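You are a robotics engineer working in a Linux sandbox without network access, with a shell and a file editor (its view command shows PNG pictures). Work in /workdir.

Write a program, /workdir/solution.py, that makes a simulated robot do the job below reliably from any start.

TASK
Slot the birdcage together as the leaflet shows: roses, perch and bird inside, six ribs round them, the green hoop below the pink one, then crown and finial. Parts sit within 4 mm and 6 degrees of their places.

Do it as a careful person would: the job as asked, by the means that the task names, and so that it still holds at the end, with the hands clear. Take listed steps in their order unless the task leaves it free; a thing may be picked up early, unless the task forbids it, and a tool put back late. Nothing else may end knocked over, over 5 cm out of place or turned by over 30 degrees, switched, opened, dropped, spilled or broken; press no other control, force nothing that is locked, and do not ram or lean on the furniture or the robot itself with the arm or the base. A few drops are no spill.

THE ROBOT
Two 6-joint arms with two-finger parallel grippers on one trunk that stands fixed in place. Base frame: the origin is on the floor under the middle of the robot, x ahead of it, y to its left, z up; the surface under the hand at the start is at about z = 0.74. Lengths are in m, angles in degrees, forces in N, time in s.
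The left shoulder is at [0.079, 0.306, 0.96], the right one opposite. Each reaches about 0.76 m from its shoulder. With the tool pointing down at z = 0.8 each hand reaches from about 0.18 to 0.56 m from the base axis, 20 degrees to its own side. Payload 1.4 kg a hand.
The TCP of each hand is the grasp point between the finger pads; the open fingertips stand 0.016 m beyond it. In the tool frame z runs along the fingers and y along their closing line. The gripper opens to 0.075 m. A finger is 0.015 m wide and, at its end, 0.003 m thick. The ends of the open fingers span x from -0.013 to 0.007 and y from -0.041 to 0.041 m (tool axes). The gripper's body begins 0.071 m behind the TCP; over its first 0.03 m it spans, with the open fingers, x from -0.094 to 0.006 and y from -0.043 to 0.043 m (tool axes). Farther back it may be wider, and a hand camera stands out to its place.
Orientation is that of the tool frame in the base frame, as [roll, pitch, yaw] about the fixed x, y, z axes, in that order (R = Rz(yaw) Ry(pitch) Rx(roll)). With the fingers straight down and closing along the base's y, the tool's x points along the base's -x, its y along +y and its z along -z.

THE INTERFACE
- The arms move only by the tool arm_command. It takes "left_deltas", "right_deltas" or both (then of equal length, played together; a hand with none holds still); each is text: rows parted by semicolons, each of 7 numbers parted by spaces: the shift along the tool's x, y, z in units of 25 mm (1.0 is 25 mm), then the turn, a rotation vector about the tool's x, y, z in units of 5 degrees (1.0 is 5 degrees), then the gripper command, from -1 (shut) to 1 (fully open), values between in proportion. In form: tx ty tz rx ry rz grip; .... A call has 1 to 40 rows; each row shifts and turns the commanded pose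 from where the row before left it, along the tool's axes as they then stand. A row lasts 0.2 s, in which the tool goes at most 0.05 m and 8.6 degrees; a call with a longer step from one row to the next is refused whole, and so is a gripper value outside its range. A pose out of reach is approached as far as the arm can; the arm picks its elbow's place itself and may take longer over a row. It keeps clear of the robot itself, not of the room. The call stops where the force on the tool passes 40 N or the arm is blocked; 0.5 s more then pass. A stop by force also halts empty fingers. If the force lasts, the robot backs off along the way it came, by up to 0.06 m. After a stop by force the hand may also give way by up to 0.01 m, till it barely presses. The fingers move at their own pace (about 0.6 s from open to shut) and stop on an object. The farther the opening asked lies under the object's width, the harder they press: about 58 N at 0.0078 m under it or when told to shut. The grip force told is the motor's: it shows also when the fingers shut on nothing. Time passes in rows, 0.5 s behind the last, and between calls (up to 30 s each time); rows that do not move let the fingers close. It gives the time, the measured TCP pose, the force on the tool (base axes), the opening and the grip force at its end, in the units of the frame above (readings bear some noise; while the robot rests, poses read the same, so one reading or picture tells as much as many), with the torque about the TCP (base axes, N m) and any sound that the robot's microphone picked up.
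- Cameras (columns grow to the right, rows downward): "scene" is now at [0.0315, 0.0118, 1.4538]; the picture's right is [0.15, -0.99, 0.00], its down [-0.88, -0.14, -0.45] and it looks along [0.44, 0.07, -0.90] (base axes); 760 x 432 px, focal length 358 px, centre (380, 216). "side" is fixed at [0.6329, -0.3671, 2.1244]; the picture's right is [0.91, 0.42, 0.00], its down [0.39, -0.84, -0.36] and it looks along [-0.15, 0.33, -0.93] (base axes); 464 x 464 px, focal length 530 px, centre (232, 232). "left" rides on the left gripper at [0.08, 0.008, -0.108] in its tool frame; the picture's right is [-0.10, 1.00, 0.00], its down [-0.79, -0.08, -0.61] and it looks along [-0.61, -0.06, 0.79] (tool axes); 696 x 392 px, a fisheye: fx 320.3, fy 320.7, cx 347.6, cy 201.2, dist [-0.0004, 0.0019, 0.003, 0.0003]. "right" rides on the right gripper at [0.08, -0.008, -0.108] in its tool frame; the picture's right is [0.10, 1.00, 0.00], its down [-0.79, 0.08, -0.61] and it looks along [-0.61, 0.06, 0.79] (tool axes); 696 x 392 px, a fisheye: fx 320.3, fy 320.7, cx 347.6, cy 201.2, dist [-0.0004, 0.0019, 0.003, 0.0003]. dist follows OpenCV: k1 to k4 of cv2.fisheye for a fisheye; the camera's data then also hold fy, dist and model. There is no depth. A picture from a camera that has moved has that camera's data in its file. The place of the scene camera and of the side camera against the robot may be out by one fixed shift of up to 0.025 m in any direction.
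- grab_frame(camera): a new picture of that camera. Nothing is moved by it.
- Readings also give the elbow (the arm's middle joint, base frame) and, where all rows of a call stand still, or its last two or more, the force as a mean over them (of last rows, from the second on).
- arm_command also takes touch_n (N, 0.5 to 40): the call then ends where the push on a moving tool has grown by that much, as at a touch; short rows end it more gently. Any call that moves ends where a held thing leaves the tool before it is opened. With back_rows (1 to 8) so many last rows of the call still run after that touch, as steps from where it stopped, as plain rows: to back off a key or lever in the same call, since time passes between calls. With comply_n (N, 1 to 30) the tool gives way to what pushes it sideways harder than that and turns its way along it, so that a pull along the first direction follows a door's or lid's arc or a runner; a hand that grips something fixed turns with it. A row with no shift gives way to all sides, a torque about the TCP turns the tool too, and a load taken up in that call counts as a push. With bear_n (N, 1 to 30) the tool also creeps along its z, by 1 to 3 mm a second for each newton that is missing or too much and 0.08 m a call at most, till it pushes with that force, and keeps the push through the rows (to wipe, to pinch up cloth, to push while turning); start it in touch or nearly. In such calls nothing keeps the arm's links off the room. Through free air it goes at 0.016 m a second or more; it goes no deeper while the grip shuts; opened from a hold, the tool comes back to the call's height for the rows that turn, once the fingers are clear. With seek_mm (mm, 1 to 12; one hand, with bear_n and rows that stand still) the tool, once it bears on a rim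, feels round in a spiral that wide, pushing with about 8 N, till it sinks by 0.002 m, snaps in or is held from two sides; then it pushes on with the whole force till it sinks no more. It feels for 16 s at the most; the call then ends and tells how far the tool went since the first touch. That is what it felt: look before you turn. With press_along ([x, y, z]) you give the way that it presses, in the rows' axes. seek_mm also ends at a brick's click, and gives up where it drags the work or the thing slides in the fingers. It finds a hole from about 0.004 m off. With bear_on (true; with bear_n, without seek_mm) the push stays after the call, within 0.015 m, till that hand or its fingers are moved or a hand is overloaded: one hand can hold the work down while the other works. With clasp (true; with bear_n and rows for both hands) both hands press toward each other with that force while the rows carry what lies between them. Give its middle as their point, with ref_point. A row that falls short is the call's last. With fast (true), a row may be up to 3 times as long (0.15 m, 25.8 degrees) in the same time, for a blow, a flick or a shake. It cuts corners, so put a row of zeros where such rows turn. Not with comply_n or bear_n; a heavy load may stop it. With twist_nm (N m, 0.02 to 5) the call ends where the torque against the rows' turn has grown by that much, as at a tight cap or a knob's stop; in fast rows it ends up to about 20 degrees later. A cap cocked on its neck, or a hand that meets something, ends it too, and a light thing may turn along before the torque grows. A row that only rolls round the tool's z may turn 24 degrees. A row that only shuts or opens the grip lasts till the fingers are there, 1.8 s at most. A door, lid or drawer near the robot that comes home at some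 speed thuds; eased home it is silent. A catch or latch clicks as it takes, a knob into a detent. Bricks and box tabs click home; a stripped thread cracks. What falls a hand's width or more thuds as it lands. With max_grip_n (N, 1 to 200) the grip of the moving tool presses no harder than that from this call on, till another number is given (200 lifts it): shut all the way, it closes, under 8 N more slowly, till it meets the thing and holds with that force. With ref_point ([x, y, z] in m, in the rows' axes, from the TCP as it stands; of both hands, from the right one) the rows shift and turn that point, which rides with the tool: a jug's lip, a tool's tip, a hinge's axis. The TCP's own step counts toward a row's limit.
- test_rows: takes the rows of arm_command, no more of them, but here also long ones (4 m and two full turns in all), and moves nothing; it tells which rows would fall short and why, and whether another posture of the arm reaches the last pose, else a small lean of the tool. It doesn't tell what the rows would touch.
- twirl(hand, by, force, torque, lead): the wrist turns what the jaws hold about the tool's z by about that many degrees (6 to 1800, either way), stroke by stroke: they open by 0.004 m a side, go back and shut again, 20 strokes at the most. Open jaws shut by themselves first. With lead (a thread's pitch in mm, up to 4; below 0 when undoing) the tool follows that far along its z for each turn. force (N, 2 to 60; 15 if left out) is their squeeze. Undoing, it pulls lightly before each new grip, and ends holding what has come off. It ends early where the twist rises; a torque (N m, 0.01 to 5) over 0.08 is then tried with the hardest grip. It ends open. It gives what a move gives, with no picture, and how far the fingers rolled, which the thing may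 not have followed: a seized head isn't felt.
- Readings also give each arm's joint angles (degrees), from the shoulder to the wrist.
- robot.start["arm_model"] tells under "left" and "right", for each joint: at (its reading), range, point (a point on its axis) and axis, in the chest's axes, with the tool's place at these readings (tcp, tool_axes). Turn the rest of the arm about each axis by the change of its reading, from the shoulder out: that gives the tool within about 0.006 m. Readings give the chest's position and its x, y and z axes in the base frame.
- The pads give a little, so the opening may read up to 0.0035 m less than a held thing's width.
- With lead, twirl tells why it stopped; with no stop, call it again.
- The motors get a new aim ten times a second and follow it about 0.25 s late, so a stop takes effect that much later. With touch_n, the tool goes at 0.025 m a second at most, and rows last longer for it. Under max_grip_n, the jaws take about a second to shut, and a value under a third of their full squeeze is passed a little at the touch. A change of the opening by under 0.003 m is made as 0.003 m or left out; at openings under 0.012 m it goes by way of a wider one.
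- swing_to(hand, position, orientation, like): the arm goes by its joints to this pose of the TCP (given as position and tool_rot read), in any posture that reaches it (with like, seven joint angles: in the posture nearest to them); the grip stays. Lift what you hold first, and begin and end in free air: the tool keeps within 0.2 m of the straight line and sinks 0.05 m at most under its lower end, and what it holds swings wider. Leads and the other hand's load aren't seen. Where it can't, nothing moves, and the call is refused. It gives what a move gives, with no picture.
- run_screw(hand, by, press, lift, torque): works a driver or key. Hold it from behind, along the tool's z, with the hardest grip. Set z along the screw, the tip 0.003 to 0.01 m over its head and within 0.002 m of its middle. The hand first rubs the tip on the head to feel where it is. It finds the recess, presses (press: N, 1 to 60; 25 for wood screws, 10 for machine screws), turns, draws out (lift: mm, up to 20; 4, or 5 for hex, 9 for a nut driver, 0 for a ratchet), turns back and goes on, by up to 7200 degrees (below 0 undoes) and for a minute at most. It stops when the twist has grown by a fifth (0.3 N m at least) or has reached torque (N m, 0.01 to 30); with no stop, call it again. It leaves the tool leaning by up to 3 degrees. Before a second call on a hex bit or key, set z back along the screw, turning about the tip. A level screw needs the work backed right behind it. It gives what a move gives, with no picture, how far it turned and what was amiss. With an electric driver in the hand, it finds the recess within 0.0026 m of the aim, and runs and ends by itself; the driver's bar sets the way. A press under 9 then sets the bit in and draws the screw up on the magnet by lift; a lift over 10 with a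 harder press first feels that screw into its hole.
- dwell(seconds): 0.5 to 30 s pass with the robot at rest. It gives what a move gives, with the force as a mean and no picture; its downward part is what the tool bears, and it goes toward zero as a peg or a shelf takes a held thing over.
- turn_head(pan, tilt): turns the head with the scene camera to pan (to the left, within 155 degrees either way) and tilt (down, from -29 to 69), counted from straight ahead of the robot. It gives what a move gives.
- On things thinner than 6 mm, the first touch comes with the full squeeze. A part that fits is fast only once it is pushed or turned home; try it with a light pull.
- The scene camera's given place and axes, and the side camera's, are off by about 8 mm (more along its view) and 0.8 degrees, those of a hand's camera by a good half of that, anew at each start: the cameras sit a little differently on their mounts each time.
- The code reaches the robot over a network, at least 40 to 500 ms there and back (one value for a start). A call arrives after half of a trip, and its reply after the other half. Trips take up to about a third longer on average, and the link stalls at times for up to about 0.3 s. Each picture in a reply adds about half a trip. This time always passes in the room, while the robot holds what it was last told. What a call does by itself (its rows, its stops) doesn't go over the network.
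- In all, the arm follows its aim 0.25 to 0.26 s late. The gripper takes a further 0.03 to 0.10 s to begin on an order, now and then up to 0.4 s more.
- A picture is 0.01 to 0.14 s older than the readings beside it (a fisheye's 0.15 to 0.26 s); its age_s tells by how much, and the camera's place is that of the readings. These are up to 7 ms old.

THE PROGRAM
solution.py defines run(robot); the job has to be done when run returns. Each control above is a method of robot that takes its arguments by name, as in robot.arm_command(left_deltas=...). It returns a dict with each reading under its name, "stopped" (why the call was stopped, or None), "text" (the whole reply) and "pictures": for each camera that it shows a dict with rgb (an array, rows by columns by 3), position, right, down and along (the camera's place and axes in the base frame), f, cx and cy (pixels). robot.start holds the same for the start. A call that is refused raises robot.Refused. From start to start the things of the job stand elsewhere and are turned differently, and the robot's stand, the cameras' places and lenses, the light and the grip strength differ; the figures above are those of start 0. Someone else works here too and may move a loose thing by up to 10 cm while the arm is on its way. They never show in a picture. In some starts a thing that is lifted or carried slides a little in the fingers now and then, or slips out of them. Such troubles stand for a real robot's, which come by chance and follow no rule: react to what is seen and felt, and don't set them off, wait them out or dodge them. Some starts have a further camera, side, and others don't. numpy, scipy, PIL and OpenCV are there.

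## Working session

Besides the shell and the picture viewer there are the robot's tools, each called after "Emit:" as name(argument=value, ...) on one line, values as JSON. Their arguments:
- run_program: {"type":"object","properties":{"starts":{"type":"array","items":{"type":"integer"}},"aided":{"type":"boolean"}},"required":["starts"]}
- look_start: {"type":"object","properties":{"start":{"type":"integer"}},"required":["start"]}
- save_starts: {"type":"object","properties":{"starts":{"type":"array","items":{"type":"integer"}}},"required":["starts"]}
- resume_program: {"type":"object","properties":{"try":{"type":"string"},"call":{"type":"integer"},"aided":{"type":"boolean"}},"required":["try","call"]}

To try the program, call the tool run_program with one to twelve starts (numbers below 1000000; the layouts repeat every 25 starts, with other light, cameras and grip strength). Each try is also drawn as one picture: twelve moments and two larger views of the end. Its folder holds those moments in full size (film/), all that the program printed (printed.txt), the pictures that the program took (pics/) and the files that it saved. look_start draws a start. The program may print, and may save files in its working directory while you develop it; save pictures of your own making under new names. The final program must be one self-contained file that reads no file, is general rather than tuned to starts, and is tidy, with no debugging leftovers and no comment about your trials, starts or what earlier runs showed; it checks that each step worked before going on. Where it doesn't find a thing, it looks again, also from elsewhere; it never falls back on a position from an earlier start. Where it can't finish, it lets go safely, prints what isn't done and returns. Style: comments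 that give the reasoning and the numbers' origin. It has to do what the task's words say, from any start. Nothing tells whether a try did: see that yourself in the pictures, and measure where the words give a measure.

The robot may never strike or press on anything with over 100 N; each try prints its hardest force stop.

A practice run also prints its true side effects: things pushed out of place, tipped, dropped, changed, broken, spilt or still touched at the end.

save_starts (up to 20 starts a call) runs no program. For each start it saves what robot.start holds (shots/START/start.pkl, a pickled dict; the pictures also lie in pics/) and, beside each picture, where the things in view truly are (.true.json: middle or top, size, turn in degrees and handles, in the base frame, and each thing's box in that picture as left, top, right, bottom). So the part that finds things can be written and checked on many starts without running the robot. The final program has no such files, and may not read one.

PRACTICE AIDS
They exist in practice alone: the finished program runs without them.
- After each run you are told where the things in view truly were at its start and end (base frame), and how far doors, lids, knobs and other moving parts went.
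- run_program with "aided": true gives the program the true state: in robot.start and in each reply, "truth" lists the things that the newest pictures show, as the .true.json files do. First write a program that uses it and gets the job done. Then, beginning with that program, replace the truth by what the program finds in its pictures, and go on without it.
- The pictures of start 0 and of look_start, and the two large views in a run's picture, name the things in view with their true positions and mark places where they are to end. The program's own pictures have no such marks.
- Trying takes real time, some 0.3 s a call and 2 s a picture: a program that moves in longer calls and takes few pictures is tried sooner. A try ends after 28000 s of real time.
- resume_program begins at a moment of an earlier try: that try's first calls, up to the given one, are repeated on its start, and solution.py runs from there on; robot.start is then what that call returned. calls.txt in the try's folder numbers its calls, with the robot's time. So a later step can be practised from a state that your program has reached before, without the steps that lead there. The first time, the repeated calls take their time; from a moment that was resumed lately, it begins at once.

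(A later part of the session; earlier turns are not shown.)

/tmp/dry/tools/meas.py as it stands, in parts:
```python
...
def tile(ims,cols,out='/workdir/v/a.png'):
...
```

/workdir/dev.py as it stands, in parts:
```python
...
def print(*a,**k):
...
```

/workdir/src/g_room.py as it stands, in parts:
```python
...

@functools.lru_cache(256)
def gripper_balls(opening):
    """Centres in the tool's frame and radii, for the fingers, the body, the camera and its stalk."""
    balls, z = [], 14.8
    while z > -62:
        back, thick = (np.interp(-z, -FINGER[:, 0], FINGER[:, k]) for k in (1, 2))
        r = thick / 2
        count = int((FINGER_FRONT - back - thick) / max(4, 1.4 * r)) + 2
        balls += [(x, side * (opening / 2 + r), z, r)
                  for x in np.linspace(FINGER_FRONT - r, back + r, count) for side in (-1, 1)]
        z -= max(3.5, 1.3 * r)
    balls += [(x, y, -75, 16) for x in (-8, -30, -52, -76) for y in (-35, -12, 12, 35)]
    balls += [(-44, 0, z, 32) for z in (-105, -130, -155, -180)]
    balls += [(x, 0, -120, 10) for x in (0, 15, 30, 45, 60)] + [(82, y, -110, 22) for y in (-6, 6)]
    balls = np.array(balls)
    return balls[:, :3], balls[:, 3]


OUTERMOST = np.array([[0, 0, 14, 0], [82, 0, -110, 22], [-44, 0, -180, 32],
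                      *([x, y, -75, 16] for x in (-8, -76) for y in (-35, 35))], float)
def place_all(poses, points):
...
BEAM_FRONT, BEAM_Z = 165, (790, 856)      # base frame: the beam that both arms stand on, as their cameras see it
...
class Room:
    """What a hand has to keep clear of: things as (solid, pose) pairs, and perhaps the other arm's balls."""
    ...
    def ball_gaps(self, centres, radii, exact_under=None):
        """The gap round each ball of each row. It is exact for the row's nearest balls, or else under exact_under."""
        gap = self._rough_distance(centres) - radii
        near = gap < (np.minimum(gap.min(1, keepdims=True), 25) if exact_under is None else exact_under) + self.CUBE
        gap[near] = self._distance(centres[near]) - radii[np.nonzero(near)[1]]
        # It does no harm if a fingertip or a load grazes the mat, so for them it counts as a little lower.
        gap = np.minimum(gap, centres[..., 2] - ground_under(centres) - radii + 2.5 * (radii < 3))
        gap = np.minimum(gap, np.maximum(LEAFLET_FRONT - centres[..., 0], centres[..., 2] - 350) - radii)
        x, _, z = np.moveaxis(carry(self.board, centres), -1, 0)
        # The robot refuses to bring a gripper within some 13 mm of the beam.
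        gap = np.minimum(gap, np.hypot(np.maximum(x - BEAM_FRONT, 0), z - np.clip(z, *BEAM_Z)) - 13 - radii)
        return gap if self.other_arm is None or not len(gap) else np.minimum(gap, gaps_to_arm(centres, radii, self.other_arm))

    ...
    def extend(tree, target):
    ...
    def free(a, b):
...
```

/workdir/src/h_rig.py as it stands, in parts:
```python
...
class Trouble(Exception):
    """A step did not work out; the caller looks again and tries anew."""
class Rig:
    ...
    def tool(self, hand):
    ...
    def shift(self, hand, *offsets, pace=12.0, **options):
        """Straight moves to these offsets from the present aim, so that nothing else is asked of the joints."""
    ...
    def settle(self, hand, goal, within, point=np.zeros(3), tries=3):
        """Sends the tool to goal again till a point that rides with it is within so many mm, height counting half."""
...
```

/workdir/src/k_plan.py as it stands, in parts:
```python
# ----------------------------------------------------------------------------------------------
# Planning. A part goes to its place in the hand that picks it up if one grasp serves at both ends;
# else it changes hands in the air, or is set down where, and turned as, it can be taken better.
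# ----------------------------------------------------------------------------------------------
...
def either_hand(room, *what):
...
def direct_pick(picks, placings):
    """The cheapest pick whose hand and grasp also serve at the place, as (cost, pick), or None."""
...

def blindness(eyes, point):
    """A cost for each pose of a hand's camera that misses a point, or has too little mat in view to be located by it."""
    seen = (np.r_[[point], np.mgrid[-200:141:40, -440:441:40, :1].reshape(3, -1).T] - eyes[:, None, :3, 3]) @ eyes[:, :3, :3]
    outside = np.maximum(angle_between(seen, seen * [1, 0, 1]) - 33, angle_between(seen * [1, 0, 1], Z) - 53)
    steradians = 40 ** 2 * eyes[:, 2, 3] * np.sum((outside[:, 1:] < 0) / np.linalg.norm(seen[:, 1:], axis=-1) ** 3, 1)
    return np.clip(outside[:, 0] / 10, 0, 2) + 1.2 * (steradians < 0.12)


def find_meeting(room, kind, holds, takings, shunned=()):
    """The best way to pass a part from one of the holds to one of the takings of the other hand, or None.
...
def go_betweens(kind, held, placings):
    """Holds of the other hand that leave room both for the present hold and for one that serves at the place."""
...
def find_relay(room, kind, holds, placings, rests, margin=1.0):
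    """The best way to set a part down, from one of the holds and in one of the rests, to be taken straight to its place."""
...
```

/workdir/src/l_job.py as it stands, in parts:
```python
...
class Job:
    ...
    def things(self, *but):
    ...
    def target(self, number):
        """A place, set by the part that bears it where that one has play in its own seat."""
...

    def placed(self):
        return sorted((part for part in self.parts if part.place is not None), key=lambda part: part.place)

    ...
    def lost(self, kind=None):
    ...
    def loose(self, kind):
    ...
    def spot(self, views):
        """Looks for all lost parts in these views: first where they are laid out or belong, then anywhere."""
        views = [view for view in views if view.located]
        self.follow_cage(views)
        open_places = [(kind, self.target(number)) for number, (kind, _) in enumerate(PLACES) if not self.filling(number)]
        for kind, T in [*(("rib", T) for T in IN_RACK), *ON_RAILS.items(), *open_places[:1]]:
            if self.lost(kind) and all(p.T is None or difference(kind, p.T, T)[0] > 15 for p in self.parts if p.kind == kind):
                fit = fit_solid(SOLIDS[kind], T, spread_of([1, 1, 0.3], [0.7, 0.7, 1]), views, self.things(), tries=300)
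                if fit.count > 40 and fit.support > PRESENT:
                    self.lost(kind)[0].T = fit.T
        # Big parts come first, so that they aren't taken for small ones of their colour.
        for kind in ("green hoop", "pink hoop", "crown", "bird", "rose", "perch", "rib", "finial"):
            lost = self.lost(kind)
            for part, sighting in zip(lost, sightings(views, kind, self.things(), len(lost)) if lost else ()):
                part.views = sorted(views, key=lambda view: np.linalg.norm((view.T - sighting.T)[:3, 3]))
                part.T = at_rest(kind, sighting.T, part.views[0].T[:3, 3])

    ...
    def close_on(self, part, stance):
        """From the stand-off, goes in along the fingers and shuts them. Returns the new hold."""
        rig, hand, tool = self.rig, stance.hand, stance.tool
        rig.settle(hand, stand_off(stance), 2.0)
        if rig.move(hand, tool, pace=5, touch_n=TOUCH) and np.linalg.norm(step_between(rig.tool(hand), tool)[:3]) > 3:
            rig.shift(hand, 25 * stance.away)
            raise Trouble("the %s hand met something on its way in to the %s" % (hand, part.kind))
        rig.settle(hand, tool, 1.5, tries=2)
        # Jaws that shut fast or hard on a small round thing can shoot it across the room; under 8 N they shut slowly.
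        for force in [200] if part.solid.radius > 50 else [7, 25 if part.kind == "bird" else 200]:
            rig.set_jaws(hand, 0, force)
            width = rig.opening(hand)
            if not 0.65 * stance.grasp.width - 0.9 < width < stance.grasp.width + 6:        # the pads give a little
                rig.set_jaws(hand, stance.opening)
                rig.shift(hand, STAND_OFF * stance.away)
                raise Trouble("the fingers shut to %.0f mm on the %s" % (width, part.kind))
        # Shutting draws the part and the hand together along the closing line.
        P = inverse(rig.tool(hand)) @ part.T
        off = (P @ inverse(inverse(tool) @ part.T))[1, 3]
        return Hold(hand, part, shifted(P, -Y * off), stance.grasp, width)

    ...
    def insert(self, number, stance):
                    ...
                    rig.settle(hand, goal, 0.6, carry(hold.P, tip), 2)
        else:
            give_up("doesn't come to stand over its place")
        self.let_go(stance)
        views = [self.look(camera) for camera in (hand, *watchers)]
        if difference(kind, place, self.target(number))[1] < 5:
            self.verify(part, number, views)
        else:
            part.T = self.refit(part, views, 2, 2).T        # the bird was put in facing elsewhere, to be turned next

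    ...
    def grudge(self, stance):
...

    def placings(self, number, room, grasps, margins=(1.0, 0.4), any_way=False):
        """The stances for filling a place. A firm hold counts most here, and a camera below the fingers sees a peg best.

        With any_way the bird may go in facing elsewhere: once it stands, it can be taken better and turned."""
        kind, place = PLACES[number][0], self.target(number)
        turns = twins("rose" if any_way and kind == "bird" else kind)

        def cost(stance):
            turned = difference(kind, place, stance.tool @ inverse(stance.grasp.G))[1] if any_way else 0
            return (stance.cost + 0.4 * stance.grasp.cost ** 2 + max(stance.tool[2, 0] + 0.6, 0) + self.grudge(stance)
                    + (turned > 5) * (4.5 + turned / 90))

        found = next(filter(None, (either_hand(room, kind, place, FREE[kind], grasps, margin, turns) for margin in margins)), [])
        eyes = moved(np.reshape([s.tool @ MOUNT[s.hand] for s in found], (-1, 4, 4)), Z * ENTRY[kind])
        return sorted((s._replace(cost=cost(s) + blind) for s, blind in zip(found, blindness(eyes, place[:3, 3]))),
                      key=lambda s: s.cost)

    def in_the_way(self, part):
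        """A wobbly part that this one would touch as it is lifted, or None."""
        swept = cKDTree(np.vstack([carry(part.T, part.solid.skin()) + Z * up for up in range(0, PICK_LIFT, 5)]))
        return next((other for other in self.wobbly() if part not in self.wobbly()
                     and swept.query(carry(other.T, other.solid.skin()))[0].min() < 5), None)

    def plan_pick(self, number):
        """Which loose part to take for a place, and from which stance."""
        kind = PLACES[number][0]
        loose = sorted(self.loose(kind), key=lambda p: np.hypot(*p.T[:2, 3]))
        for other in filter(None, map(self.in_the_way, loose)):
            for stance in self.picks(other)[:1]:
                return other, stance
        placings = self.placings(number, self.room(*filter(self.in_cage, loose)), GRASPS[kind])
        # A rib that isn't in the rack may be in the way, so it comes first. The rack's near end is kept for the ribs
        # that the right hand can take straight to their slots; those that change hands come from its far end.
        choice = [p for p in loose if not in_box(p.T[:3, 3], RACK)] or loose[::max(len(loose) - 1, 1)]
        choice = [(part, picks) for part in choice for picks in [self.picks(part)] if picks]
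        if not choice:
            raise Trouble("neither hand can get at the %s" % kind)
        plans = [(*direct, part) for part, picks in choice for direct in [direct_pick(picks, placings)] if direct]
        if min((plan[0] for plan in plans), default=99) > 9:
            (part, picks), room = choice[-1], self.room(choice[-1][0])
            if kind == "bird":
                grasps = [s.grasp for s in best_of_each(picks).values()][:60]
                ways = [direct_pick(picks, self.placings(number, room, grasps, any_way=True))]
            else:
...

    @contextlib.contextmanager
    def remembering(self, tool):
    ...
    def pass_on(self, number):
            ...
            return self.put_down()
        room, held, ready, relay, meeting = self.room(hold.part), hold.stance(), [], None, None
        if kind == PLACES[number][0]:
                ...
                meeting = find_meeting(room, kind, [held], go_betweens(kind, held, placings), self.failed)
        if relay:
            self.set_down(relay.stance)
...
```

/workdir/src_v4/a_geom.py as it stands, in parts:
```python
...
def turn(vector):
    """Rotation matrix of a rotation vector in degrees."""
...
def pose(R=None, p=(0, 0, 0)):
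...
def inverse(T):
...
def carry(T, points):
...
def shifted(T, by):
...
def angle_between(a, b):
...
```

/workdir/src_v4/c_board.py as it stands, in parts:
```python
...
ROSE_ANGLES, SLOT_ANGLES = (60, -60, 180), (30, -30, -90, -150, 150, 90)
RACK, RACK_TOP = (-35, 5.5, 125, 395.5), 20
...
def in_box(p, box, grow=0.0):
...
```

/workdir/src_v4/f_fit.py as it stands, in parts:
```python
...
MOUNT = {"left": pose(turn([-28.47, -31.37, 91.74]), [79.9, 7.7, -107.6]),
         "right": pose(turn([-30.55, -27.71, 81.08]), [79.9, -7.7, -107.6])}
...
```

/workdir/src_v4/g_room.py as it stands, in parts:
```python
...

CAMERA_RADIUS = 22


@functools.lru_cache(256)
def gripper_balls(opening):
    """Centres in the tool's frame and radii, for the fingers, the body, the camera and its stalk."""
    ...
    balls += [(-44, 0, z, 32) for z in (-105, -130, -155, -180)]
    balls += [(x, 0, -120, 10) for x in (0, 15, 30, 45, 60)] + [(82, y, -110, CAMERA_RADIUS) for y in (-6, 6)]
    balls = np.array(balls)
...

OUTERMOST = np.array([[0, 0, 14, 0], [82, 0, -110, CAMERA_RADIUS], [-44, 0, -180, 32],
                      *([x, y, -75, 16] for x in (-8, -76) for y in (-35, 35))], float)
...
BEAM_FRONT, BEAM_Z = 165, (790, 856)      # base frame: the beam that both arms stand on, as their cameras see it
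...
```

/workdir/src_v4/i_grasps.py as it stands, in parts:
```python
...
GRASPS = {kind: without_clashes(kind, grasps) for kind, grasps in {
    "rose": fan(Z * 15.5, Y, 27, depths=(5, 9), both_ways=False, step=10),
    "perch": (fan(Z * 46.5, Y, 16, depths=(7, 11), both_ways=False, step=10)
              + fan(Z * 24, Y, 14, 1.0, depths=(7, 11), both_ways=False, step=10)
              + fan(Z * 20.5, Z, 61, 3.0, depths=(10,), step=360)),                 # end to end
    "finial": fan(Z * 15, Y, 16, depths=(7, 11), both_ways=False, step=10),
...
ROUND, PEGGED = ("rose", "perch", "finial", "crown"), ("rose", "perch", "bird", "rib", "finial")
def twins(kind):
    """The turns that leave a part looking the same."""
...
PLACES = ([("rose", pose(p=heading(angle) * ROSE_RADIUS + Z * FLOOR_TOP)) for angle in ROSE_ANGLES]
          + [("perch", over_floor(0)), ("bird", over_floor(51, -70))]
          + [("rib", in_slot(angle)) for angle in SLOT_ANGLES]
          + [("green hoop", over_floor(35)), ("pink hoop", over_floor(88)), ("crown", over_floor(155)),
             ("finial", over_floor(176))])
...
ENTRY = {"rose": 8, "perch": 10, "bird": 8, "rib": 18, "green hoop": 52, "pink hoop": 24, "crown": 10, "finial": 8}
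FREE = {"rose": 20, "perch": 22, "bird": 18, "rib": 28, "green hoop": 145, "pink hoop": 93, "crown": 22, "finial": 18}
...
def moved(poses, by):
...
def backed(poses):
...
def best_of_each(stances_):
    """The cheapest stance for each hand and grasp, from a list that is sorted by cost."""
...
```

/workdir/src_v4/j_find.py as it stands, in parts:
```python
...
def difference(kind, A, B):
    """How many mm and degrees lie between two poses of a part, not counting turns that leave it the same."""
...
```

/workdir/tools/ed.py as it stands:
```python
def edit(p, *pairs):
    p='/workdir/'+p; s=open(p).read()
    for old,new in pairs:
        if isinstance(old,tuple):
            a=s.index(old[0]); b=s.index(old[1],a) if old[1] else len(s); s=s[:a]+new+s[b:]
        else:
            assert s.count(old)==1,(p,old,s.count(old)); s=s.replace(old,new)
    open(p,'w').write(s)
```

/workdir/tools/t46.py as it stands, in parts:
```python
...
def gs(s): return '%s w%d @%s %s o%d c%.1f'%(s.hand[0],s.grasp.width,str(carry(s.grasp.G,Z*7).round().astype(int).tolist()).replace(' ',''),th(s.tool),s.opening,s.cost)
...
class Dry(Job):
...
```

```bash
cd /workdir && export OMP_NUM_THREADS=1 OPENBLAS_NUM_THREADS=1; cat > tools/t63.py <<'E'
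# far ribs by way of a side slot: costs per layout
exec(open('/workdir/tools/t46.py').read().split("if __name__")[0])
for n in [int(a) for a in sys.argv[1:]]:
    J=Dry(n)
    for num in range(5):
        p=J.loose(PLACES[num][0])[0]; p.T,p.place=PLACES[num][1],num
    print('layout',n,J.rig.board[:2,3])
    for first,second in ((5,6),(6,5)):
        ribs=J.loose('rib'); p=ribs[-1]; T0=p.T
        for num in (first,second):
            if num==second: p.T,p.place=PLACES[first][1],first
            room=J.room(); pl=J.placings(num,room,GRASPS['rib']); out=[]
            for via in (7,10,8,9):
                on=direct_pick(either_hand(room,'rib',PLACES[via][1],FREE['rib'],[s.grasp for s in best_of_each(pl).values()]),pl)
                if on: out.append((on[0],'via %d: %.1f %s'%(SLOT_ANGLES[via-5],on[0],gs(on[1]))))
            print('  ',SLOT_ANGLES[num-5],'first ' if num==first else 'second','best placing',gs(pl[0]) if pl else None,'|',min(out)[1] if out else None)
        p.T,p.place=T0,None
E
python tools/t63.py 0 1 2 3 4 5 7 11 13 17 19
```

```text
layout 0 [435.  70.]
   30 first  best placing l w4 @[-6,0,115] 30/30/r-5 o22 c1.7 | via -90: 3.1 l w4 @[-6,0,115] 30/-90/r-5 o22 c1.3
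   -30 second best placing l w4 @[-5,0,95] 15/-30/r-3 o22 c2.0 | via -90: 3.4 l w4 @[-5,0,95] 15/-90/r-3 o22 c1.5
   -30 first  best placing l w4 @[-6,0,115] 30/-30/r-5 o22 c1.7 | via -90: 3.0 l w4 @[-6,0,115] 30/-90/r-5 o22 c1.3
   30 second best placing l w4 @[-5,0,95] 15/30/r-3 o22 c2.1 | via -90: 3.7 l w4 @[-5,0,95] 15/-90/r-3 o22 c1.7
layout 1 [485. -80.]
   30 first  best placing r w4 @[-6,0,115] 30/30/r-5 o22 c1.7 | via 90: 3.3 r w4 @[-6,0,115] 30/90/r-5 o22 c1.7
   -30 second best placing r w4 @[-6,0,115] 30/-30/r-5 o22 c2.8 | via -90: 4.9 r w14 @[1,-1,73] 60/0/r-9 o32 c1.8
   -30 first  best placing r w4 @[-6,0,115] 30/-30/r-5 o22 c1.9 | via 90: 3.5 r w4 @[-6,0,115] 30/90/r-5 o22 c1.7
   30 second best placing r w4 @[-6,0,115] 30/30/r-5 o22 c2.7 | via 90: 4.5 r w4 @[-6,0,115] 30/90/r-5 o22 c1.8
layout 2 [435. -80.]
   30 first  best placing r w4 @[-5,0,95] 15/30/r-3 o22 c1.6 | via 90: 3.0 r w4 @[-6,0,115] 30/90/r-5 o22 c1.3
   -30 second best placing r w4 @[-5,0,95] 15/-30/r-3 o22 c2.0 | via 90: 3.6 r w4 @[-5,0,95] 15/90/r-3 o22 c1.6
   -30 first  best placing r w4 @[-6,0,115] 30/-30/r-5 o22 c1.7 | via 90: 3.1 r w4 @[-6,0,115] 30/90/r-5 o22 c1.3
   30 second best placing r w4 @[-5,0,95] 15/30/r-3 o22 c1.9 | via 90: 3.5 r w4 @[-5,0,95] 15/90/r-3 o22 c1.6
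layout 3 [535. -80.]
   30 first  best placing r w4 @[-5,0,115] 45/30/r-7 o22 c2.3 | via 90: 4.4 r w4 @[-5,0,115] 45/90/r-7 o22 c2.1
   -30 second best placing r w14 @[1,-1,73] 60/60/r-9 o32 c3.1 | via -90: 4.9 r w14 @[1,-1,73] 60/0/r-9 o32 c1.8
   -30 first  best placing r w4 @[-5,0,115] 45/-30/r-7 o22 c2.5 | via 90: 4.6 r w4 @[-5,0,115] 45/90/r-7 o22 c2.1
   30 second best placing r w4 @[-6,0,115] 30/30/r-5 o22 c5.7 | None
layout 4 [535. -30.]
   30 first  best placing r w4 @[-5,0,115] 45/30/r-7 o22 c2.3 | via 90: 5.4 r w4 @[1,0,96] 75/90/r-10 o22 c1.4
   -30 second best placing r w14 @[1,-1,73] 60/60/r-9 o32 c3.1 | via -90: 4.9 r w14 @[1,-1,73] 60/0/r-9 o32 c1.8
   -30 first  best placing l w4 @[-5,0,115] 45/-30/r-7 o22 c3.0 | via -90: 4.9 r w14 @[1,-1,73] 60/0/r-9 o32 c1.8
   30 second best placing None | None
layout 5 [435. -30.]
   30 first  best placing r w4 @[-6,0,115] 30/30/r-5 o22 c1.7 | via 90: 3.0 r w4 @[-6,0,115] 30/90/r-5 o22 c1.4
   -30 second best placing r w4 @[-5,0,95] 15/-30/r-3 o22 c2.5 | via 90: 4.6 r w4 @[-5,0,95] 15/90/r-3 o22 c2.1
   -30 first  best placing r w4 @[-6,0,115] 30/-30/r-5 o22 c1.9 | via 90: 3.3 r w4 @[-6,0,115] 30/90/r-5 o22 c1.4
   30 second best placing r w4 @[-6,0,115] 30/30/r-5 o22 c2.7 | via 90: 4.2 r w4 @[-6,0,115] 30/90/r-5 o22 c1.5
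layout 7 [ 435. -130.]
   30 first  best placing r w4 @[-5,0,95] 15/30/r-3 o22 c1.5 | via 90: 2.9 r w4 @[-5,0,95] 15/90/r-3 o22 c1.5
   -30 second best placing r w4 @[-5,0,95] 15/-30/r-3 o22 c1.8 | via 90: 3.3 r w4 @[-5,0,95] 15/90/r-3 o22 c1.5
   -30 first  best placing r w4 @[-5,0,95] 15/-30/r-3 o22 c1.6 | via 90: 3.0 r w4 @[-6,0,115] 30/90/r-5 o22 c1.4
   30 second best placing r w4 @[-5,0,95] 15/30/r-3 o22 c1.7 | via 90: 3.2 r w4 @[-5,0,95] 15/90/r-3 o22 c1.5
layout 11 [435.  20.]
   30 first  best placing r w4 @[-6,0,115] 30/30/r-5 o22 c1.8 | via -90: 3.4 l w4 @[-6,0,115] 30/-90/r-5 o22 c1.4
   -30 second best placing l w4 @[-6,0,115] 30/-30/r-5 o22 c2.6 | via -90: 4.1 l w4 @[-6,0,115] 30/-90/r-5 o22 c1.5
   -30 first  best placing l w4 @[-6,0,115] 30/-30/r-5 o22 c1.7 | via -90: 3.1 l w4 @[-6,0,115] 30/-90/r-5 o22 c1.4
   30 second best placing l w4 @[-5,0,95] 15/30/r-3 o22 c2.8 | via 90: 4.7 r w4 @[-6,0,115] 30/90/r-5 o22 c1.9
layout 13 [ 485. -130.]
   30 first  best placing r w4 @[-6,0,115] 30/30/r-5 o22 c1.7 | via 90: 3.3 r w4 @[-6,0,115] 30/90/r-5 o22 c1.6
   -30 second best placing r w4 @[-5,0,95] 15/-30/r-3 o22 c2.3 | via 90: 4.4 r w4 @[-5,0,95] 15/90/r-3 o22 c2.1
   -30 first  best placing r w4 @[-6,0,115] 30/-30/r-5 o22 c1.7 | via 90: 3.3 r w4 @[-6,0,115] 30/90/r-5 o22 c1.6
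   30 second best placing r w4 @[-6,0,115] 30/30/r-5 o22 c2.7 | via 90: 4.4 r w4 @[-6,0,115] 30/90/r-5 o22 c1.8
layout 17 [485. -30.]
   30 first  best placing r w4 @[-6,0,115] 30/30/r-5 o22 c2.1 | via 90: 3.6 r w4 @[-5,0,115] 45/90/r-7 o22 c1.3
   -30 second best placing r w14 @[1,-1,73] 60/60/r-9 o32 c3.1 | via -90: 4.9 r w14 @[1,-1,73] 60/0/r-9 o32 c1.8
   -30 first  best placing r w4 @[-5,0,115] 45/-30/r-7 o22 c2.3 | via 90: 3.6 r w4 @[-5,0,115] 45/90/r-7 o22 c1.3
   30 second best placing r w4 @[-6,0,115] 30/30/r-5 o22 c3.1 | via 90: 6.2 r w4 @[-6,0,115] 30/90/r-5 o22 c3.1
layout 19 [535.  20.]
   30 first  best placing r w4 @[-5,0,115] 45/30/r-7 o22 c2.7 | via 90: 5.2 r w4 @[1,0,96] 75/90/r-10 o22 c1.3
   -30 second best placing r w14 @[1,-1,73] 60/60/r-9 o32 c3.1 | via -90: 4.9 r w14 @[1,-1,73] 60/0/r-9 o32 c1.8
   -30 first  best placing l w4 @[-5,0,115] 45/-30/r-7 o22 c2.3 | via -90: 4.9 r w14 @[1,-1,73] 60/0/r-9 o32 c1.8
   30 second best placing None | None
```

```bash
cd /workdir && export OMP_NUM_THREADS=1 OPENBLAS_NUM_THREADS=1; cat > /tmp/e4.py <<'E'
exec(open('/workdir/tools/ed.py').read())
edit('src/k_plan.py',
(('def blindness(','    outside = '),
'''def blindness(eyes, points):
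    """A cost for each pose of a hand's camera that misses its point, or has too little mat in view to be located by it."""
    mat = np.tile(np.mgrid[-200:141:40, -440:441:40, :1].reshape(3, -1).T, (len(eyes), 1, 1))
    seen = (np.concatenate([points[:, None], mat], 1) - eyes[:, None, :3, 3]) @ eyes[:, :3, :3]
'''),
('''# Planning. A part goes to its place in the hand that picks it up if one grasp serves at both ends;
# else it changes hands in the air, or is set down where, and turned as, it can be taken better.''',
'''# Planning. A part goes to its place in the hand that picks it up if one grasp serves at both ends;
# else it is stood where, and turned as, it can be taken better, or it changes hands in the air.'''))
edit('src/l_job.py',
(('    def placings(','    def in_the_way('),
'''    def placings(self, number, room, grasps, margins=(1.0, 0.4), stopovers=()):
        """The stances for filling a place, or else one of the stopovers, best first."""
        kind, place = PLACES[number][0], self.target(number)
        poses, extras = map(np.array, zip(*[(place @ twin, 0.0) for twin in twins(kind)], *stopovers))
        found = next(filter(None, (either_hand(room, kind, place, FREE[kind], grasps, margin, inverse(place) @ poses)
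                                   for margin in margins)), [])
        which = [np.abs(poses - s.tool @ inverse(s.grasp.G)).sum((1, 2)).argmin() for s in found]
        eyes = moved(np.reshape([s.tool @ MOUNT[s.hand] for s in found], (-1, 4, 4)), Z * ENTRY[kind])
        extras = extras[which] + blindness(eyes, poses[which, :3, 3])
        # A firm hold counts most here, and a camera below the fingers sees a peg best.
        return sorted((s._replace(cost=s.cost + 0.4 * s.grasp.cost ** 2 + max(s.tool[2, 0] + 0.6, 0) + self.grudge(s) + extra)
                       for s, extra in zip(found, extras)), key=lambda s: s.cost)

    def stopovers(self, number, room, placings):
        """Where a part may be put in first and then be taken better: poses, each with the cost of the rest of the way.

        The bird may stand facing elsewhere. A rib may stand in another slot: no wrist can turn it from the rack to a far one."""
        kind = PLACES[number][0]
        if kind == "bird":
            return [(self.target(number) @ pose(turn(Z * yaw)), 4.5 + abs(yaw) / 90) for yaw in range(-165, 181, 15) if yaw]
        slots = [self.target(n) for n in range(number + 1, len(PLACES)) if kind == PLACES[n][0] == "rib"]
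        slots = [T for T in slots if self.vacant(kind, T)]
        grasps = list({id(s.grasp): s.grasp for s in placings}.values())[:24]
        return [(T, onward[0]) for T in slots
                for onward in [direct_pick(either_hand(room, kind, T, FREE[kind], grasps), placings)] if onward]

'''),
('''            if self.lost(kind) and all(p.T is None or difference(kind, p.T, T)[0] > 15 for p in self.parts if p.kind == kind):
''','''            if self.lost(kind) and self.vacant(kind, T):
'''),
('''    def placed(self):''','''    def vacant(self, kind, T):
        return all(part.T is None or difference(kind, part.T, T)[0] > 15 for part in self.parts if part.kind == kind)

    def placed(self):'''),
(('        placings = self.placings(number, self.room(*filter(self.in_cage','    @contextlib'),
'''        room = self.room(*filter(self.in_cage, loose))
        placings = self.placings(number, room, GRASPS[kind])
        # A rib that isn't in the rack may be in the way, so it comes first. In the rack only the two end ones are free.
        choice = [p for p in loose if not in_box(p.T[:3, 3], RACK)] or loose[::max(len(loose) - 1, 1)]
        choice = [(part, picks) for part in choice for picks in [self.picks(part)] if picks]
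        if not choice:
            raise Trouble("neither hand can get at the %s" % kind)
        plans = [(99, choice[-1][1][0], choice[-1][0])]

        def consider(part, way, extra):
            plans.extend([(way[0] + extra, way[1], part)] if way else [])
            plans.sort(key=lambda plan: plan[0])

        for part, picks in choice:
            consider(part, direct_pick(picks, placings), 0)
        stopovers = self.stopovers(number, room, placings) if plans[0][0] > 7 else []
        for part, picks in choice if stopovers else ():
            grasps = [s.grasp for s in best_of_each(picks).values()][:60]
            consider(part, direct_pick(picks, self.placings(number, room, grasps, stopovers=stopovers)), 1)
        if plans[0][0] > 9:
            (part, picks), room = choice[-1], self.room(choice[-1][0])
            if kind in ROUND:
                consider(part, find_relay(room, kind, picks, placings, [part.T[:3, :3]]), 2)
            if kind not in ("rose", "finial"):      # these are too small for two hands
                consider(part, find_meeting(room, kind, picks, placings, self.failed), 2)
        _, stance, part = plans[0]
        return part, stance

'''),
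(('        room, held, ready, relay, meeting =','        if relay:'),
'''        room, held, relay, meeting = self.room(hold.part), hold.stance(), None, None
        due = kind == PLACES[number][0]                                 # if not, it was only in the way, and is set aside
        number = number if due else [kind for kind, _ in PLACES].index(kind)

        def ways_in(stopovers=()):
            return [s for s in self.placings(number, room, [held.grasp], [0.4], stopovers) if due and s.hand == hold.hand]

        ready = ways_in()
        if not ready or ready[0].cost > 6.5:
            placings = self.placings(number, room, GRASPS[kind])
            ready = ways_in(self.stopovers(number, room, placings))
        if not ready or ready[0].cost > 6.5 and kind != "rib":
            relay = find_relay(room, kind, [held], placings, [hold.rest], 0.4) if kind in ROUND else None
            meeting = None if relay else find_meeting(room, kind, [held], placings, self.failed)
            if not (ready or relay or meeting):
                meeting = find_meeting(room, kind, [held], go_betweens(kind, held, placings), self.failed)
'''),
("# the bird was put in facing elsewhere, to be turned next","# a stopover, from which it is taken again next"),
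('''        rig.settle(hand, tool, 1.5, tries=2)
''','''        rig.settle(hand, tool, 1.5, tries=2)
        if carry(part.T, part.solid.all_corners)[:, 2].max() < 8:
            # A rib that lies flat is only 4 mm high, so the fingertips go right down onto the mat.
            rig.shift(hand, -Z * (rig.tool(hand)[2, 3] - tool[2, 3] + 2.5), pace=3, pressing=True)
'''))
E
python /tmp/e4.py; (python tools/t46.py 0 3 > /tmp/d1.txt 2>&1 &  python tools/t46.py 6 19 > /tmp/d2.txt 2>&1; wait); cut -c1-260 /tmp/d1.txt /tmp/d2.txt | grep -vE " rose |perch"
```

```text
0 bird t154/37s: PICK b r w53 @[0,5,24] 30/84/r-5 o71 c3.7 -> meet 5.9 55/100/r0 l w22 @[-4,0,18] 64/9/r7 o40 c1.8 -> in 30/-70/r-5 o40 c1.4 
0 rib t201/47s: PICK r l w4 @[0,0,95] 15/0/r-3 o22 c1.4 -> in 15/-90/r-3 o22 c5.2 PICK r r w4 @[-5,0,115] 45/90/r-7 o22 c1.3 -> in 45/30/r-7 o22 c1.6 [RRT 3 52 0s] 
0 rib t250/56s: PICK r r w4 @[-10,0,117] 90/0/r-10 o22 c2.8 -> in 90/90/r-10 o22 c8.6 PICK r l w4 @[-5,0,95] 15/-90/r-3 o22 c1.5 -> in 15/-30/r-3 o22 c1.8 [RRT 3 54 0s] 
0 rib t312/71s: PICK r l w4 @[1,0,70] 45/0/r-7 o22 c1.1 -> in 45/30/r-7 o22 c2.8 PICK r r w4 @[1,0,45] 60/30/r-9 o22 c1.0 [RRT 3 101 1s] -> in 60/90/r-9 o22 c1.0 
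0 rib t376/86s: PICK r l w4 @[1,0,70] 45/0/r-7 o22 c1.1 -> in 45/30/r-7 o22 c1.1 
0 rib t410/92s: PICK r l w4 @[1,0,70] 45/0/r-7 o22 c1.2 -> in 45/-30/r-7 o22 c1.1 
0 rib t442/99s: PICK r l w4 @[1,0,70] 45/0/r-7 o22 c1.0 -> in 45/-90/r-7 o22 c1.1 
0 green  t464/106s: PICK g l w14 @[-96,0,8] 35/0/r-6 o32 c2.1 -> in 35/0/r-6 o32 c5.3 
0 pink h t502/113s: PICK p r w14 @[-89,0,5] 30/0/r-5 o32 c2.4 -> in 30/0/r-5 o32 c1.4 
0 crown t535/120s: PICK c l w55 @[2,0,12] 20/-150/r3 o73 c3.4 -> in 20/30/r3 o73 c3.9 
0 finial t569/125s: PICK f l w16 @[-2,0,16] 20/-150/r3 o34 c1.5 -> in 20/30/r3 o34 c4.2 [RRT 3 31 0s] 
0 DONE 15/15 clock 617 calls 256 rows 2065 pics 196 cpu 131

3 bird t138/26s: PICK b l w2 @[-22,6,16] 26/-54/r2 o20 c3.7 -> in 90/-10/r-4 o20 c7.9 PICK b r w22 @[-2,0,14] 45/80/r-7 o40 c1.5 [RRT 4 172 9s] -> in 45/-40/r-7 o40 c6.3 PICK b l w22 @[-4,0,17] 45/-40/r-7 o40 c1.6 -> in 45/-70/r-7 o40 c2.7 
3 rib t230/60s: PICK r l w4 @[3,0,74] 75/0/r-10 o22 c1.9 -> meet 6.5 75/-80/r-10 r w4 @[-8,0,120] 45/100/r-7 o22 c2.7 -> in 45/30/r-7 o22 c1.7 
3 rib t272/69s: PICK r r w4 @[1,0,45] 60/0/r-9 o22 c1.1 -> in 60/90/r-9 o22 c6.1 PICK r r w14 @[1,-1,73] 60/0/r-9 o32 c1.8 -> in 60/60/r-9 o32 c1.5 
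3 rib t335/82s: PICK r r w4 @[1,0,45] 60/0/r-9 o22 c1.1 -> in 60/90/r-9 o22 c1.1 
3 rib t368/90s: PICK r r w4 @[1,0,45] 60/0/r-9 o22 c1.8 [RRT 3 144 1s] -> in 60/30/r-9 o22 c1.0 
3 rib t401/97s: PICK r l w4 @[1,0,45] 60/0/r-9 o22 c1.1 -> in 60/-30/r-9 o22 c1.0 
3 rib t432/103s: PICK r l w4 @[1,0,45] 60/0/r-9 o22 c0.9 -> in 60/-90/r-9 o22 c1.1 
3 green  t456/108s: PICK g r w14 @[-95,0,5] 40/0/r-6 o32 c2.2 -> in 40/0/r-6 o32 c1.2 
3 pink h t483/113s: PICK p r w14 @[-89,0,5] 35/0/r-6 o32 c2.2 -> in 35/0/r-6 o32 c1.0 
3 crown t509/118s: PICK c r w55 @[-3,0,12] 30/-75/r-5 o73 c2.8 -> in 30/30/r-5 o73 c1.6 
3 finial t531/122s: PICK f l w16 @[-4,0,17] 50/-90/r-8 o34 c1.5 -> in 50/-45/r-8 o34 c1.6 
3 DONE 15/15 clock 567 calls 252 rows 1829 pics 196 cpu 128

6 bird t120/29s: PICK b r w2 @[-23,6,17] 14/155/r2 o20 c4.2 -> in 84/79/r-4 o20 c7.8 PICK b r w22 @[0,0,14] 45/-25/r-7 o40 c1.5 -> in 45/110/r-7 o40 c1.5 
6 rib t182/45s: PICK r r w4 @[1,0,70] 45/0/r-7 o22 c1.1 -> in 45/90/r-7 o22 c4.9 PICK r l w4 @[-5,0,115] 45/-90/r-7 o22 c1.3 -> in 45/30/r-7 o22 c2.0 [RRT 4 122 1s] 
6 rib t248/58s: PICK r r w4 @[1,0,45] 60/0/r-9 o22 c1.1 [RRT 3 169 1s] -> in 60/90/r-9 o22 c6.0 PICK r r w14 @[1,-1,73] 60/0/r-9 o32 c1.8 -> in 60/60/r-9 o32 c1.5 
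6 rib t317/77s: PICK r r w4 @[1,0,45] 60/0/r-9 o22 c2.0 [RRT 3 104 1s] -> in 60/90/r-9 o22 c1.1 [RRT 4 147 2s] 
6 rib t350/88s: PICK r l w4 @[1,0,70] 45/0/r-7 o22 c1.2 -> in 45/30/r-7 o22 c1.6 
6 rib t380/92s: PICK r l w4 @[1,0,70] 45/0/r-7 o22 c1.2 -> in 45/-30/r-7 o22 c1.1 
6 rib t412/100s: PICK r l w4 @[1,0,70] 45/0/r-7 o22 c1.0 -> in 45/-90/r-7 o22 c1.1 
6 green  t437/105s: PICK g r w14 @[-96,0,8] 35/0/r-6 o32 c2.5 -> in 35/0/r-6 o32 c5.3 
6 pink h t473/112s: PICK p r w14 @[-89,0,5] 30/0/r-5 o32 c2.2 -> in 30/0/r-5 o32 c1.1 
6 crown t499/119s: PICK c r w55 @[0,0,10] 31/-157/r5 o73 c1.8 -> in 20/-30/r3 o73 c3.5 
6 finial t532/123s: PICK f l w16 @[-2,0,14] 40/-105/r-6 o34 c1.3 -> in 40/-45/r-6 o34 c2.0 
6 DONE 15/15 clock 570 calls 237 rows 1907 pics 188 cpu 129

19 bird t109/26s: PICK b r w53 @[0,4,19] 15/-47/r-3 o71 c3.4 -> meet 6.3 75/40/r-5 l w22 @[-3,0,14] 55/-101/r7 o40 c1.8 -> in 30/-70/r-5 o40 c1.8 
19 rib t166/38s: PICK r l w4 @[3,0,74] 75/0/r-10 o22 c1.7 -> meet 6.9 75/-80/r-10 r w4 @[-8,0,120] 45/100/r-7 o22 c3.1 -> in 45/30/r-7 o22 c2.1 [RRT 3 75 1s] 
19 rib t213/50s: PICK r r w4 @[5,0,50] 60/0/r-9 o22 c2.4 -> in 60/90/r-9 o22 c5.9 [RRT 3 105 2s] PICK r r w14 @[1,-1,73] 60/0/r-9 o32 c1.8 -> in 60/60/r-9 o32 c1.5 
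19 rib t274/69s: PICK r l w4 @[1,0,70] 45/0/r-7 o22 c1.1 -> in 45/30/r-7 o22 c3.0 PICK r r w4 @[1,0,45] 60/30/r-9 o22 c1.0 -> in 60/90/r-9 o22 c1.0 
19 rib t330/80s: PICK r l w4 @[1,0,45] 60/0/r-9 o22 c1.1 -> in 60/30/r-9 o22 c1.1 
19 rib t360/83s: PICK r l w4 @[1,0,45] 60/0/r-9 o22 c1.1 -> in 60/-30/r-9 o22 c1.0 
19 rib t390/90s: PICK r l w4 @[1,0,70] 45/0/r-7 o22 c0.9 -> in 45/-90/r-7 o22 c1.1 
19 green  t413/93s: PICK g r w14 @[-96,0,4] 50/0/r-8 o32 c2.2 -> in 50/0/r-8 o32 c0.9 
19 pink h t447/98s: PICK p r w14 @[-89,0,5] 35/0/r-6 o32 c2.2 -> in 35/0/r-6 o32 c1.0 
19 crown t473/103s: PICK c r w55 @[-4,0,11] 40/60/r-6 o73 c3.1 -> in 40/30/r-6 o73 c1.5 
19 finial t495/108s: PICK f l w16 @[-1,0,13] 50/-60/r-8 o34 c1.2 -> in 50/-30/r-8 o34 c2.0 
19 DONE 15/15 clock 532 calls 239 rows 1707 pics 186 cpu 115
```

```bash
cd /workdir && export OMP_NUM_THREADS=1 OPENBLAS_NUM_THREADS=1; cat > /tmp/a.py <<'E'
exec(open('/workdir/tools/t46.py').read().split("if __name__")[0])
J=Dry(3)
for num in range(5):
    p=J.loose(PLACES[num][0])[0]; p.T,p.place=PLACES[num][1],num
room=J.room(); pl=J.placings(5,room,GRASPS['rib']); st=J.stopovers(5,room,pl); print([(T[:2,3].round(),round(c,1)) for T,c in st])
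for part in (J.loose('rib')[0],J.loose('rib')[-1]):
    picks=J.picks(part); P=J.placings(5,room,[s.grasp for s in best_of_each(picks).values()][:60],stopovers=st); w=direct_pick(picks,P); print(w and (w[0],gs(w[1])),[gs(s) for s in P[:3]])
J=Dry(6)
for num in range(11):
    p=J.loose(PLACES[num][0])[0]; p.T,p.place=PLACES[num][1],num
for num in (11,12):
  kind=PLACES[num][0]; p=J.loose(kind)[0]; room=J.room(p); far=Room(shifted(room.board,X*100),J.things(p)); print(kind)
  for g in GRASPS[kind]:
    T=PLACES[num][1]@g.G; tilt=angle_between(T[:3,2],-Z)
    if T[0,2]>0 and T[2,0]<0 and 14<tilt<71 and g.cost<.6:
        ps_=np.array([T,backed(T),shifted(T,Z*35),shifted(T,Z*70),shifted(T,Z*140)]); c=carry(room.board,place_all(ps_,np.array([[82.,0,-110]]))[:,0]); beam=np.hypot(np.maximum(c[:,0]-165,0),c[:,2]-np.clip(c[:,2],*BEAM_Z))-22
        cage=np.array([(room.tree.query(carry(U,gripper_balls(32)[0]))[0]-gripper_balls(32)[1]).min() for U in ps_])
        print('  tilt %.0f'%tilt,'cam-beam raw',beam.round(),'cage',cage.round())
  p.T,p.place=PLACES[num][1],num
E
python /tmp/a.py
```

```text
[(array([ 50., -29.]), np.float64(3.8)), (array([ 0., 58.]), np.float64(4.4))]
None []
None []
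green hoop
  tilt 70 cam-beam raw [ 18. -15.  14.  14.  45.] cage [28. 59. 31. 35. 58.]
  tilt 65 cam-beam raw [ 12. -20.  12.  12.  54.] cage [28. 60. 30. 34. 59.]
  tilt 60 cam-beam raw [ 10. -20.  10.  12.  65.] cage [28. 59. 30. 34. 59.]
  tilt 55 cam-beam raw [  9. -19.   9.  18.  77.] cage [28. 57. 30. 34. 60.]
  tilt 50 cam-beam raw [ 10. -17.  10.  27.  89.] cage [28. 55. 30. 34. 60.]
  tilt 45 cam-beam raw [ 12. -12.  15.  38. 102.] cage [20. 53. 30. 34. 59.]
  tilt 40 cam-beam raw [ 15.   1.  23.  50. 115.] cage [12. 44. 28. 34. 59.]
  tilt 35 cam-beam raw [ 19.  16.  34.  62. 127.] cage [ 3. 35. 22. 34. 59.]
  tilt 30 cam-beam raw [ 26.  32.  46.  75. 140.] cage [-6. 26. 15. 32. 59.]
  tilt 25 cam-beam raw [ 36.  47.  58.  88. 153.] cage [-11.  16.   9.  31.  59.]
  tilt 20 cam-beam raw [ 47.  62.  71. 100. 165.] cage [-11.   7.   3.  26.  59.]
  tilt 15 cam-beam raw [ 59.  77.  84. 113. 177.] cage [-11.  -1.  -4.  20.  58.]
pink hoop
  tilt 70 cam-beam raw [ 20. -13.  20.  36.  95.] cage [26. 57. 31. 44. 88.]
  tilt 65 cam-beam raw [ 18. -14.  21.  43. 106.] cage [26. 58. 31. 44. 88.]
  tilt 60 cam-beam raw [ 16.  -8.  26.  53. 117.] cage [26. 58. 31. 45. 89.]
  tilt 55 cam-beam raw [ 16.   6.  34.  64. 130.] cage [26. 56. 31. 45. 89.]
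  tilt 50 cam-beam raw [ 21.  22.  45.  75. 142.] cage [25. 55. 31. 45. 89.]
  tilt 45 cam-beam raw [ 29.  37.  56.  88. 155.] cage [25. 53. 30. 44. 90.]
  tilt 40 cam-beam raw [ 40.  52.  68. 100. 168.] cage [25. 51. 30. 44. 90.]
  tilt 35 cam-beam raw [ 51.  67.  81. 113. 180.] cage [25. 49. 30. 44. 90.]
  tilt 30 cam-beam raw [ 64.  83.  94. 126. 193.] cage [22. 46. 30. 44. 90.]
  tilt 25 cam-beam raw [ 76.  97. 106. 138. 205.] cage [16. 43. 30. 44. 90.]
  tilt 20 cam-beam raw [ 89. 112. 119. 151. 217.] cage [10. 39. 29. 44. 89.]
  tilt 15 cam-beam raw [102. 126. 132. 163. 229.] cage [ 4. 33. 28. 44. 89.]
```

```bash
cd /workdir && export OMP_NUM_THREADS=1 OPENBLAS_NUM_THREADS=1; cat > /tmp/e5.py <<'E'
exec(open('/workdir/tools/ed.py').read())
edit('src/g_room.py',
('''@functools.lru_cache(256)
def gripper_balls''','''CAMERA_RADIUS = 22


@functools.lru_cache(256)
def gripper_balls'''),
("[(82, y, -110, 22) for y in (-6, 6)]","[(82, y, -110, CAMERA_RADIUS) for y in (-6, 6)]"),
("[82, 0, -110, 22]","[82, 0, -110, CAMERA_RADIUS]"),
(('''        # The robot refuses to bring a gripper within''','''        return gap if self.other_arm'''),
'''        # The robot refuses to bring a gripper within some 13 mm of the beam; the cameras' balls hold 5 of these already.
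        beam = np.hypot(np.maximum(x - BEAM_FRONT, 0), z - np.clip(z, *BEAM_Z)) - np.where(radii == CAMERA_RADIUS, 8, 13)
        gap = np.minimum(gap, beam - radii)
'''))
E
python /tmp/e5.py; cat > /tmp/a.py <<'E'
exec(open('/workdir/tools/t46.py').read().split("if __name__")[0])
J=Dry(3)
for num in range(5):
    p=J.loose(PLACES[num][0])[0]; p.T,p.place=PLACES[num][1],num
room=J.room(); pl=J.placings(5,room,GRASPS['rib']); st=J.stopovers(5,room,pl)
part=J.loose('rib')[-1]; picks=list(best_of_each(J.picks(part)).values()); print(len(picks),[gs(s) for s in picks[:14]])
P=J.placings(10,room,GRASPS['rib']); print(len(P),[gs(s) for s in P[:14]])
print(direct_pick(picks,P))
E
python /tmp/a.py
```

```text
55 ['l w4 @[-1,0,70] 60/0/r-9 o22 c1.0', 'l w4 @[-4,0,95] 60/0/r-9 o22 c1.1', 'l w4 @[1,0,45] 60/0/r-9 o22 c1.1', 'l w4 @[-3,0,95] 45/0/r-7 o22 c1.1', 'l w4 @[1,0,70] 45/0/r-7 o22 c1.1', 'l w4 @[3,0,75] 60/0/r-9 o22 c1.1', 'l w4 @[5,0,50] 60/0/r-9 o22 c1.2', 'l w4 @[0,0,100] 60/0/r-9 o22 c1.2', 'l w4 @[-2,0,95] 30/0/r-5 o22 c1.2', 'l w4 @[3,0,75] 45/0/r-7 o22 c1.2', 'l w4 @[0,0,100] 45/0/r-7 o22 c1.2', 'l w4 @[0,0,101] 30/0/r-5 o22 c1.3', 'l w4 @[2,0,45] 45/0/r-7 o22 c1.3', 'l w4 @[-7,0,115] 60/0/r-9 o22 c1.3']
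39 ['r w4 @[-5,0,115] 45/90/r-7 o22 c3.1', 'r w4 @[-4,0,115] 60/90/r-9 o22 c3.1', 'l w14 @[1,1,73] 60/0/r-9 o32 c3.2', 'r w14 @[1,1,73] 60/0/r-9 o32 c3.2', 'r w4 @[-8,0,120] 60/90/r-9 o22 c3.5', 'r w4 @[-8,0,120] 45/90/r-7 o22 c3.6', 'r w4 @[1,0,96] 75/90/r-10 o22 c4.5', 'r w4 @[-5,0,99] 75/90/r-10 o22 c4.8', 'l w14 @[1,1,73] 75/0/r-10 o32 c4.8', 'r w14 @[1,1,73] 75/0/r-10 o32 c4.8', 'l w12 @[2,9,56] 60/0/r-9 o30 c4.9', 'r w12 @[2,9,56] 60/0/r-9 o30 c4.9', 'l w14 @[1,9,73] 60/0/r-9 o32 c5.1', 'r w14 @[1,9,73] 60/0/r-9 o32 c5.2']
None
```

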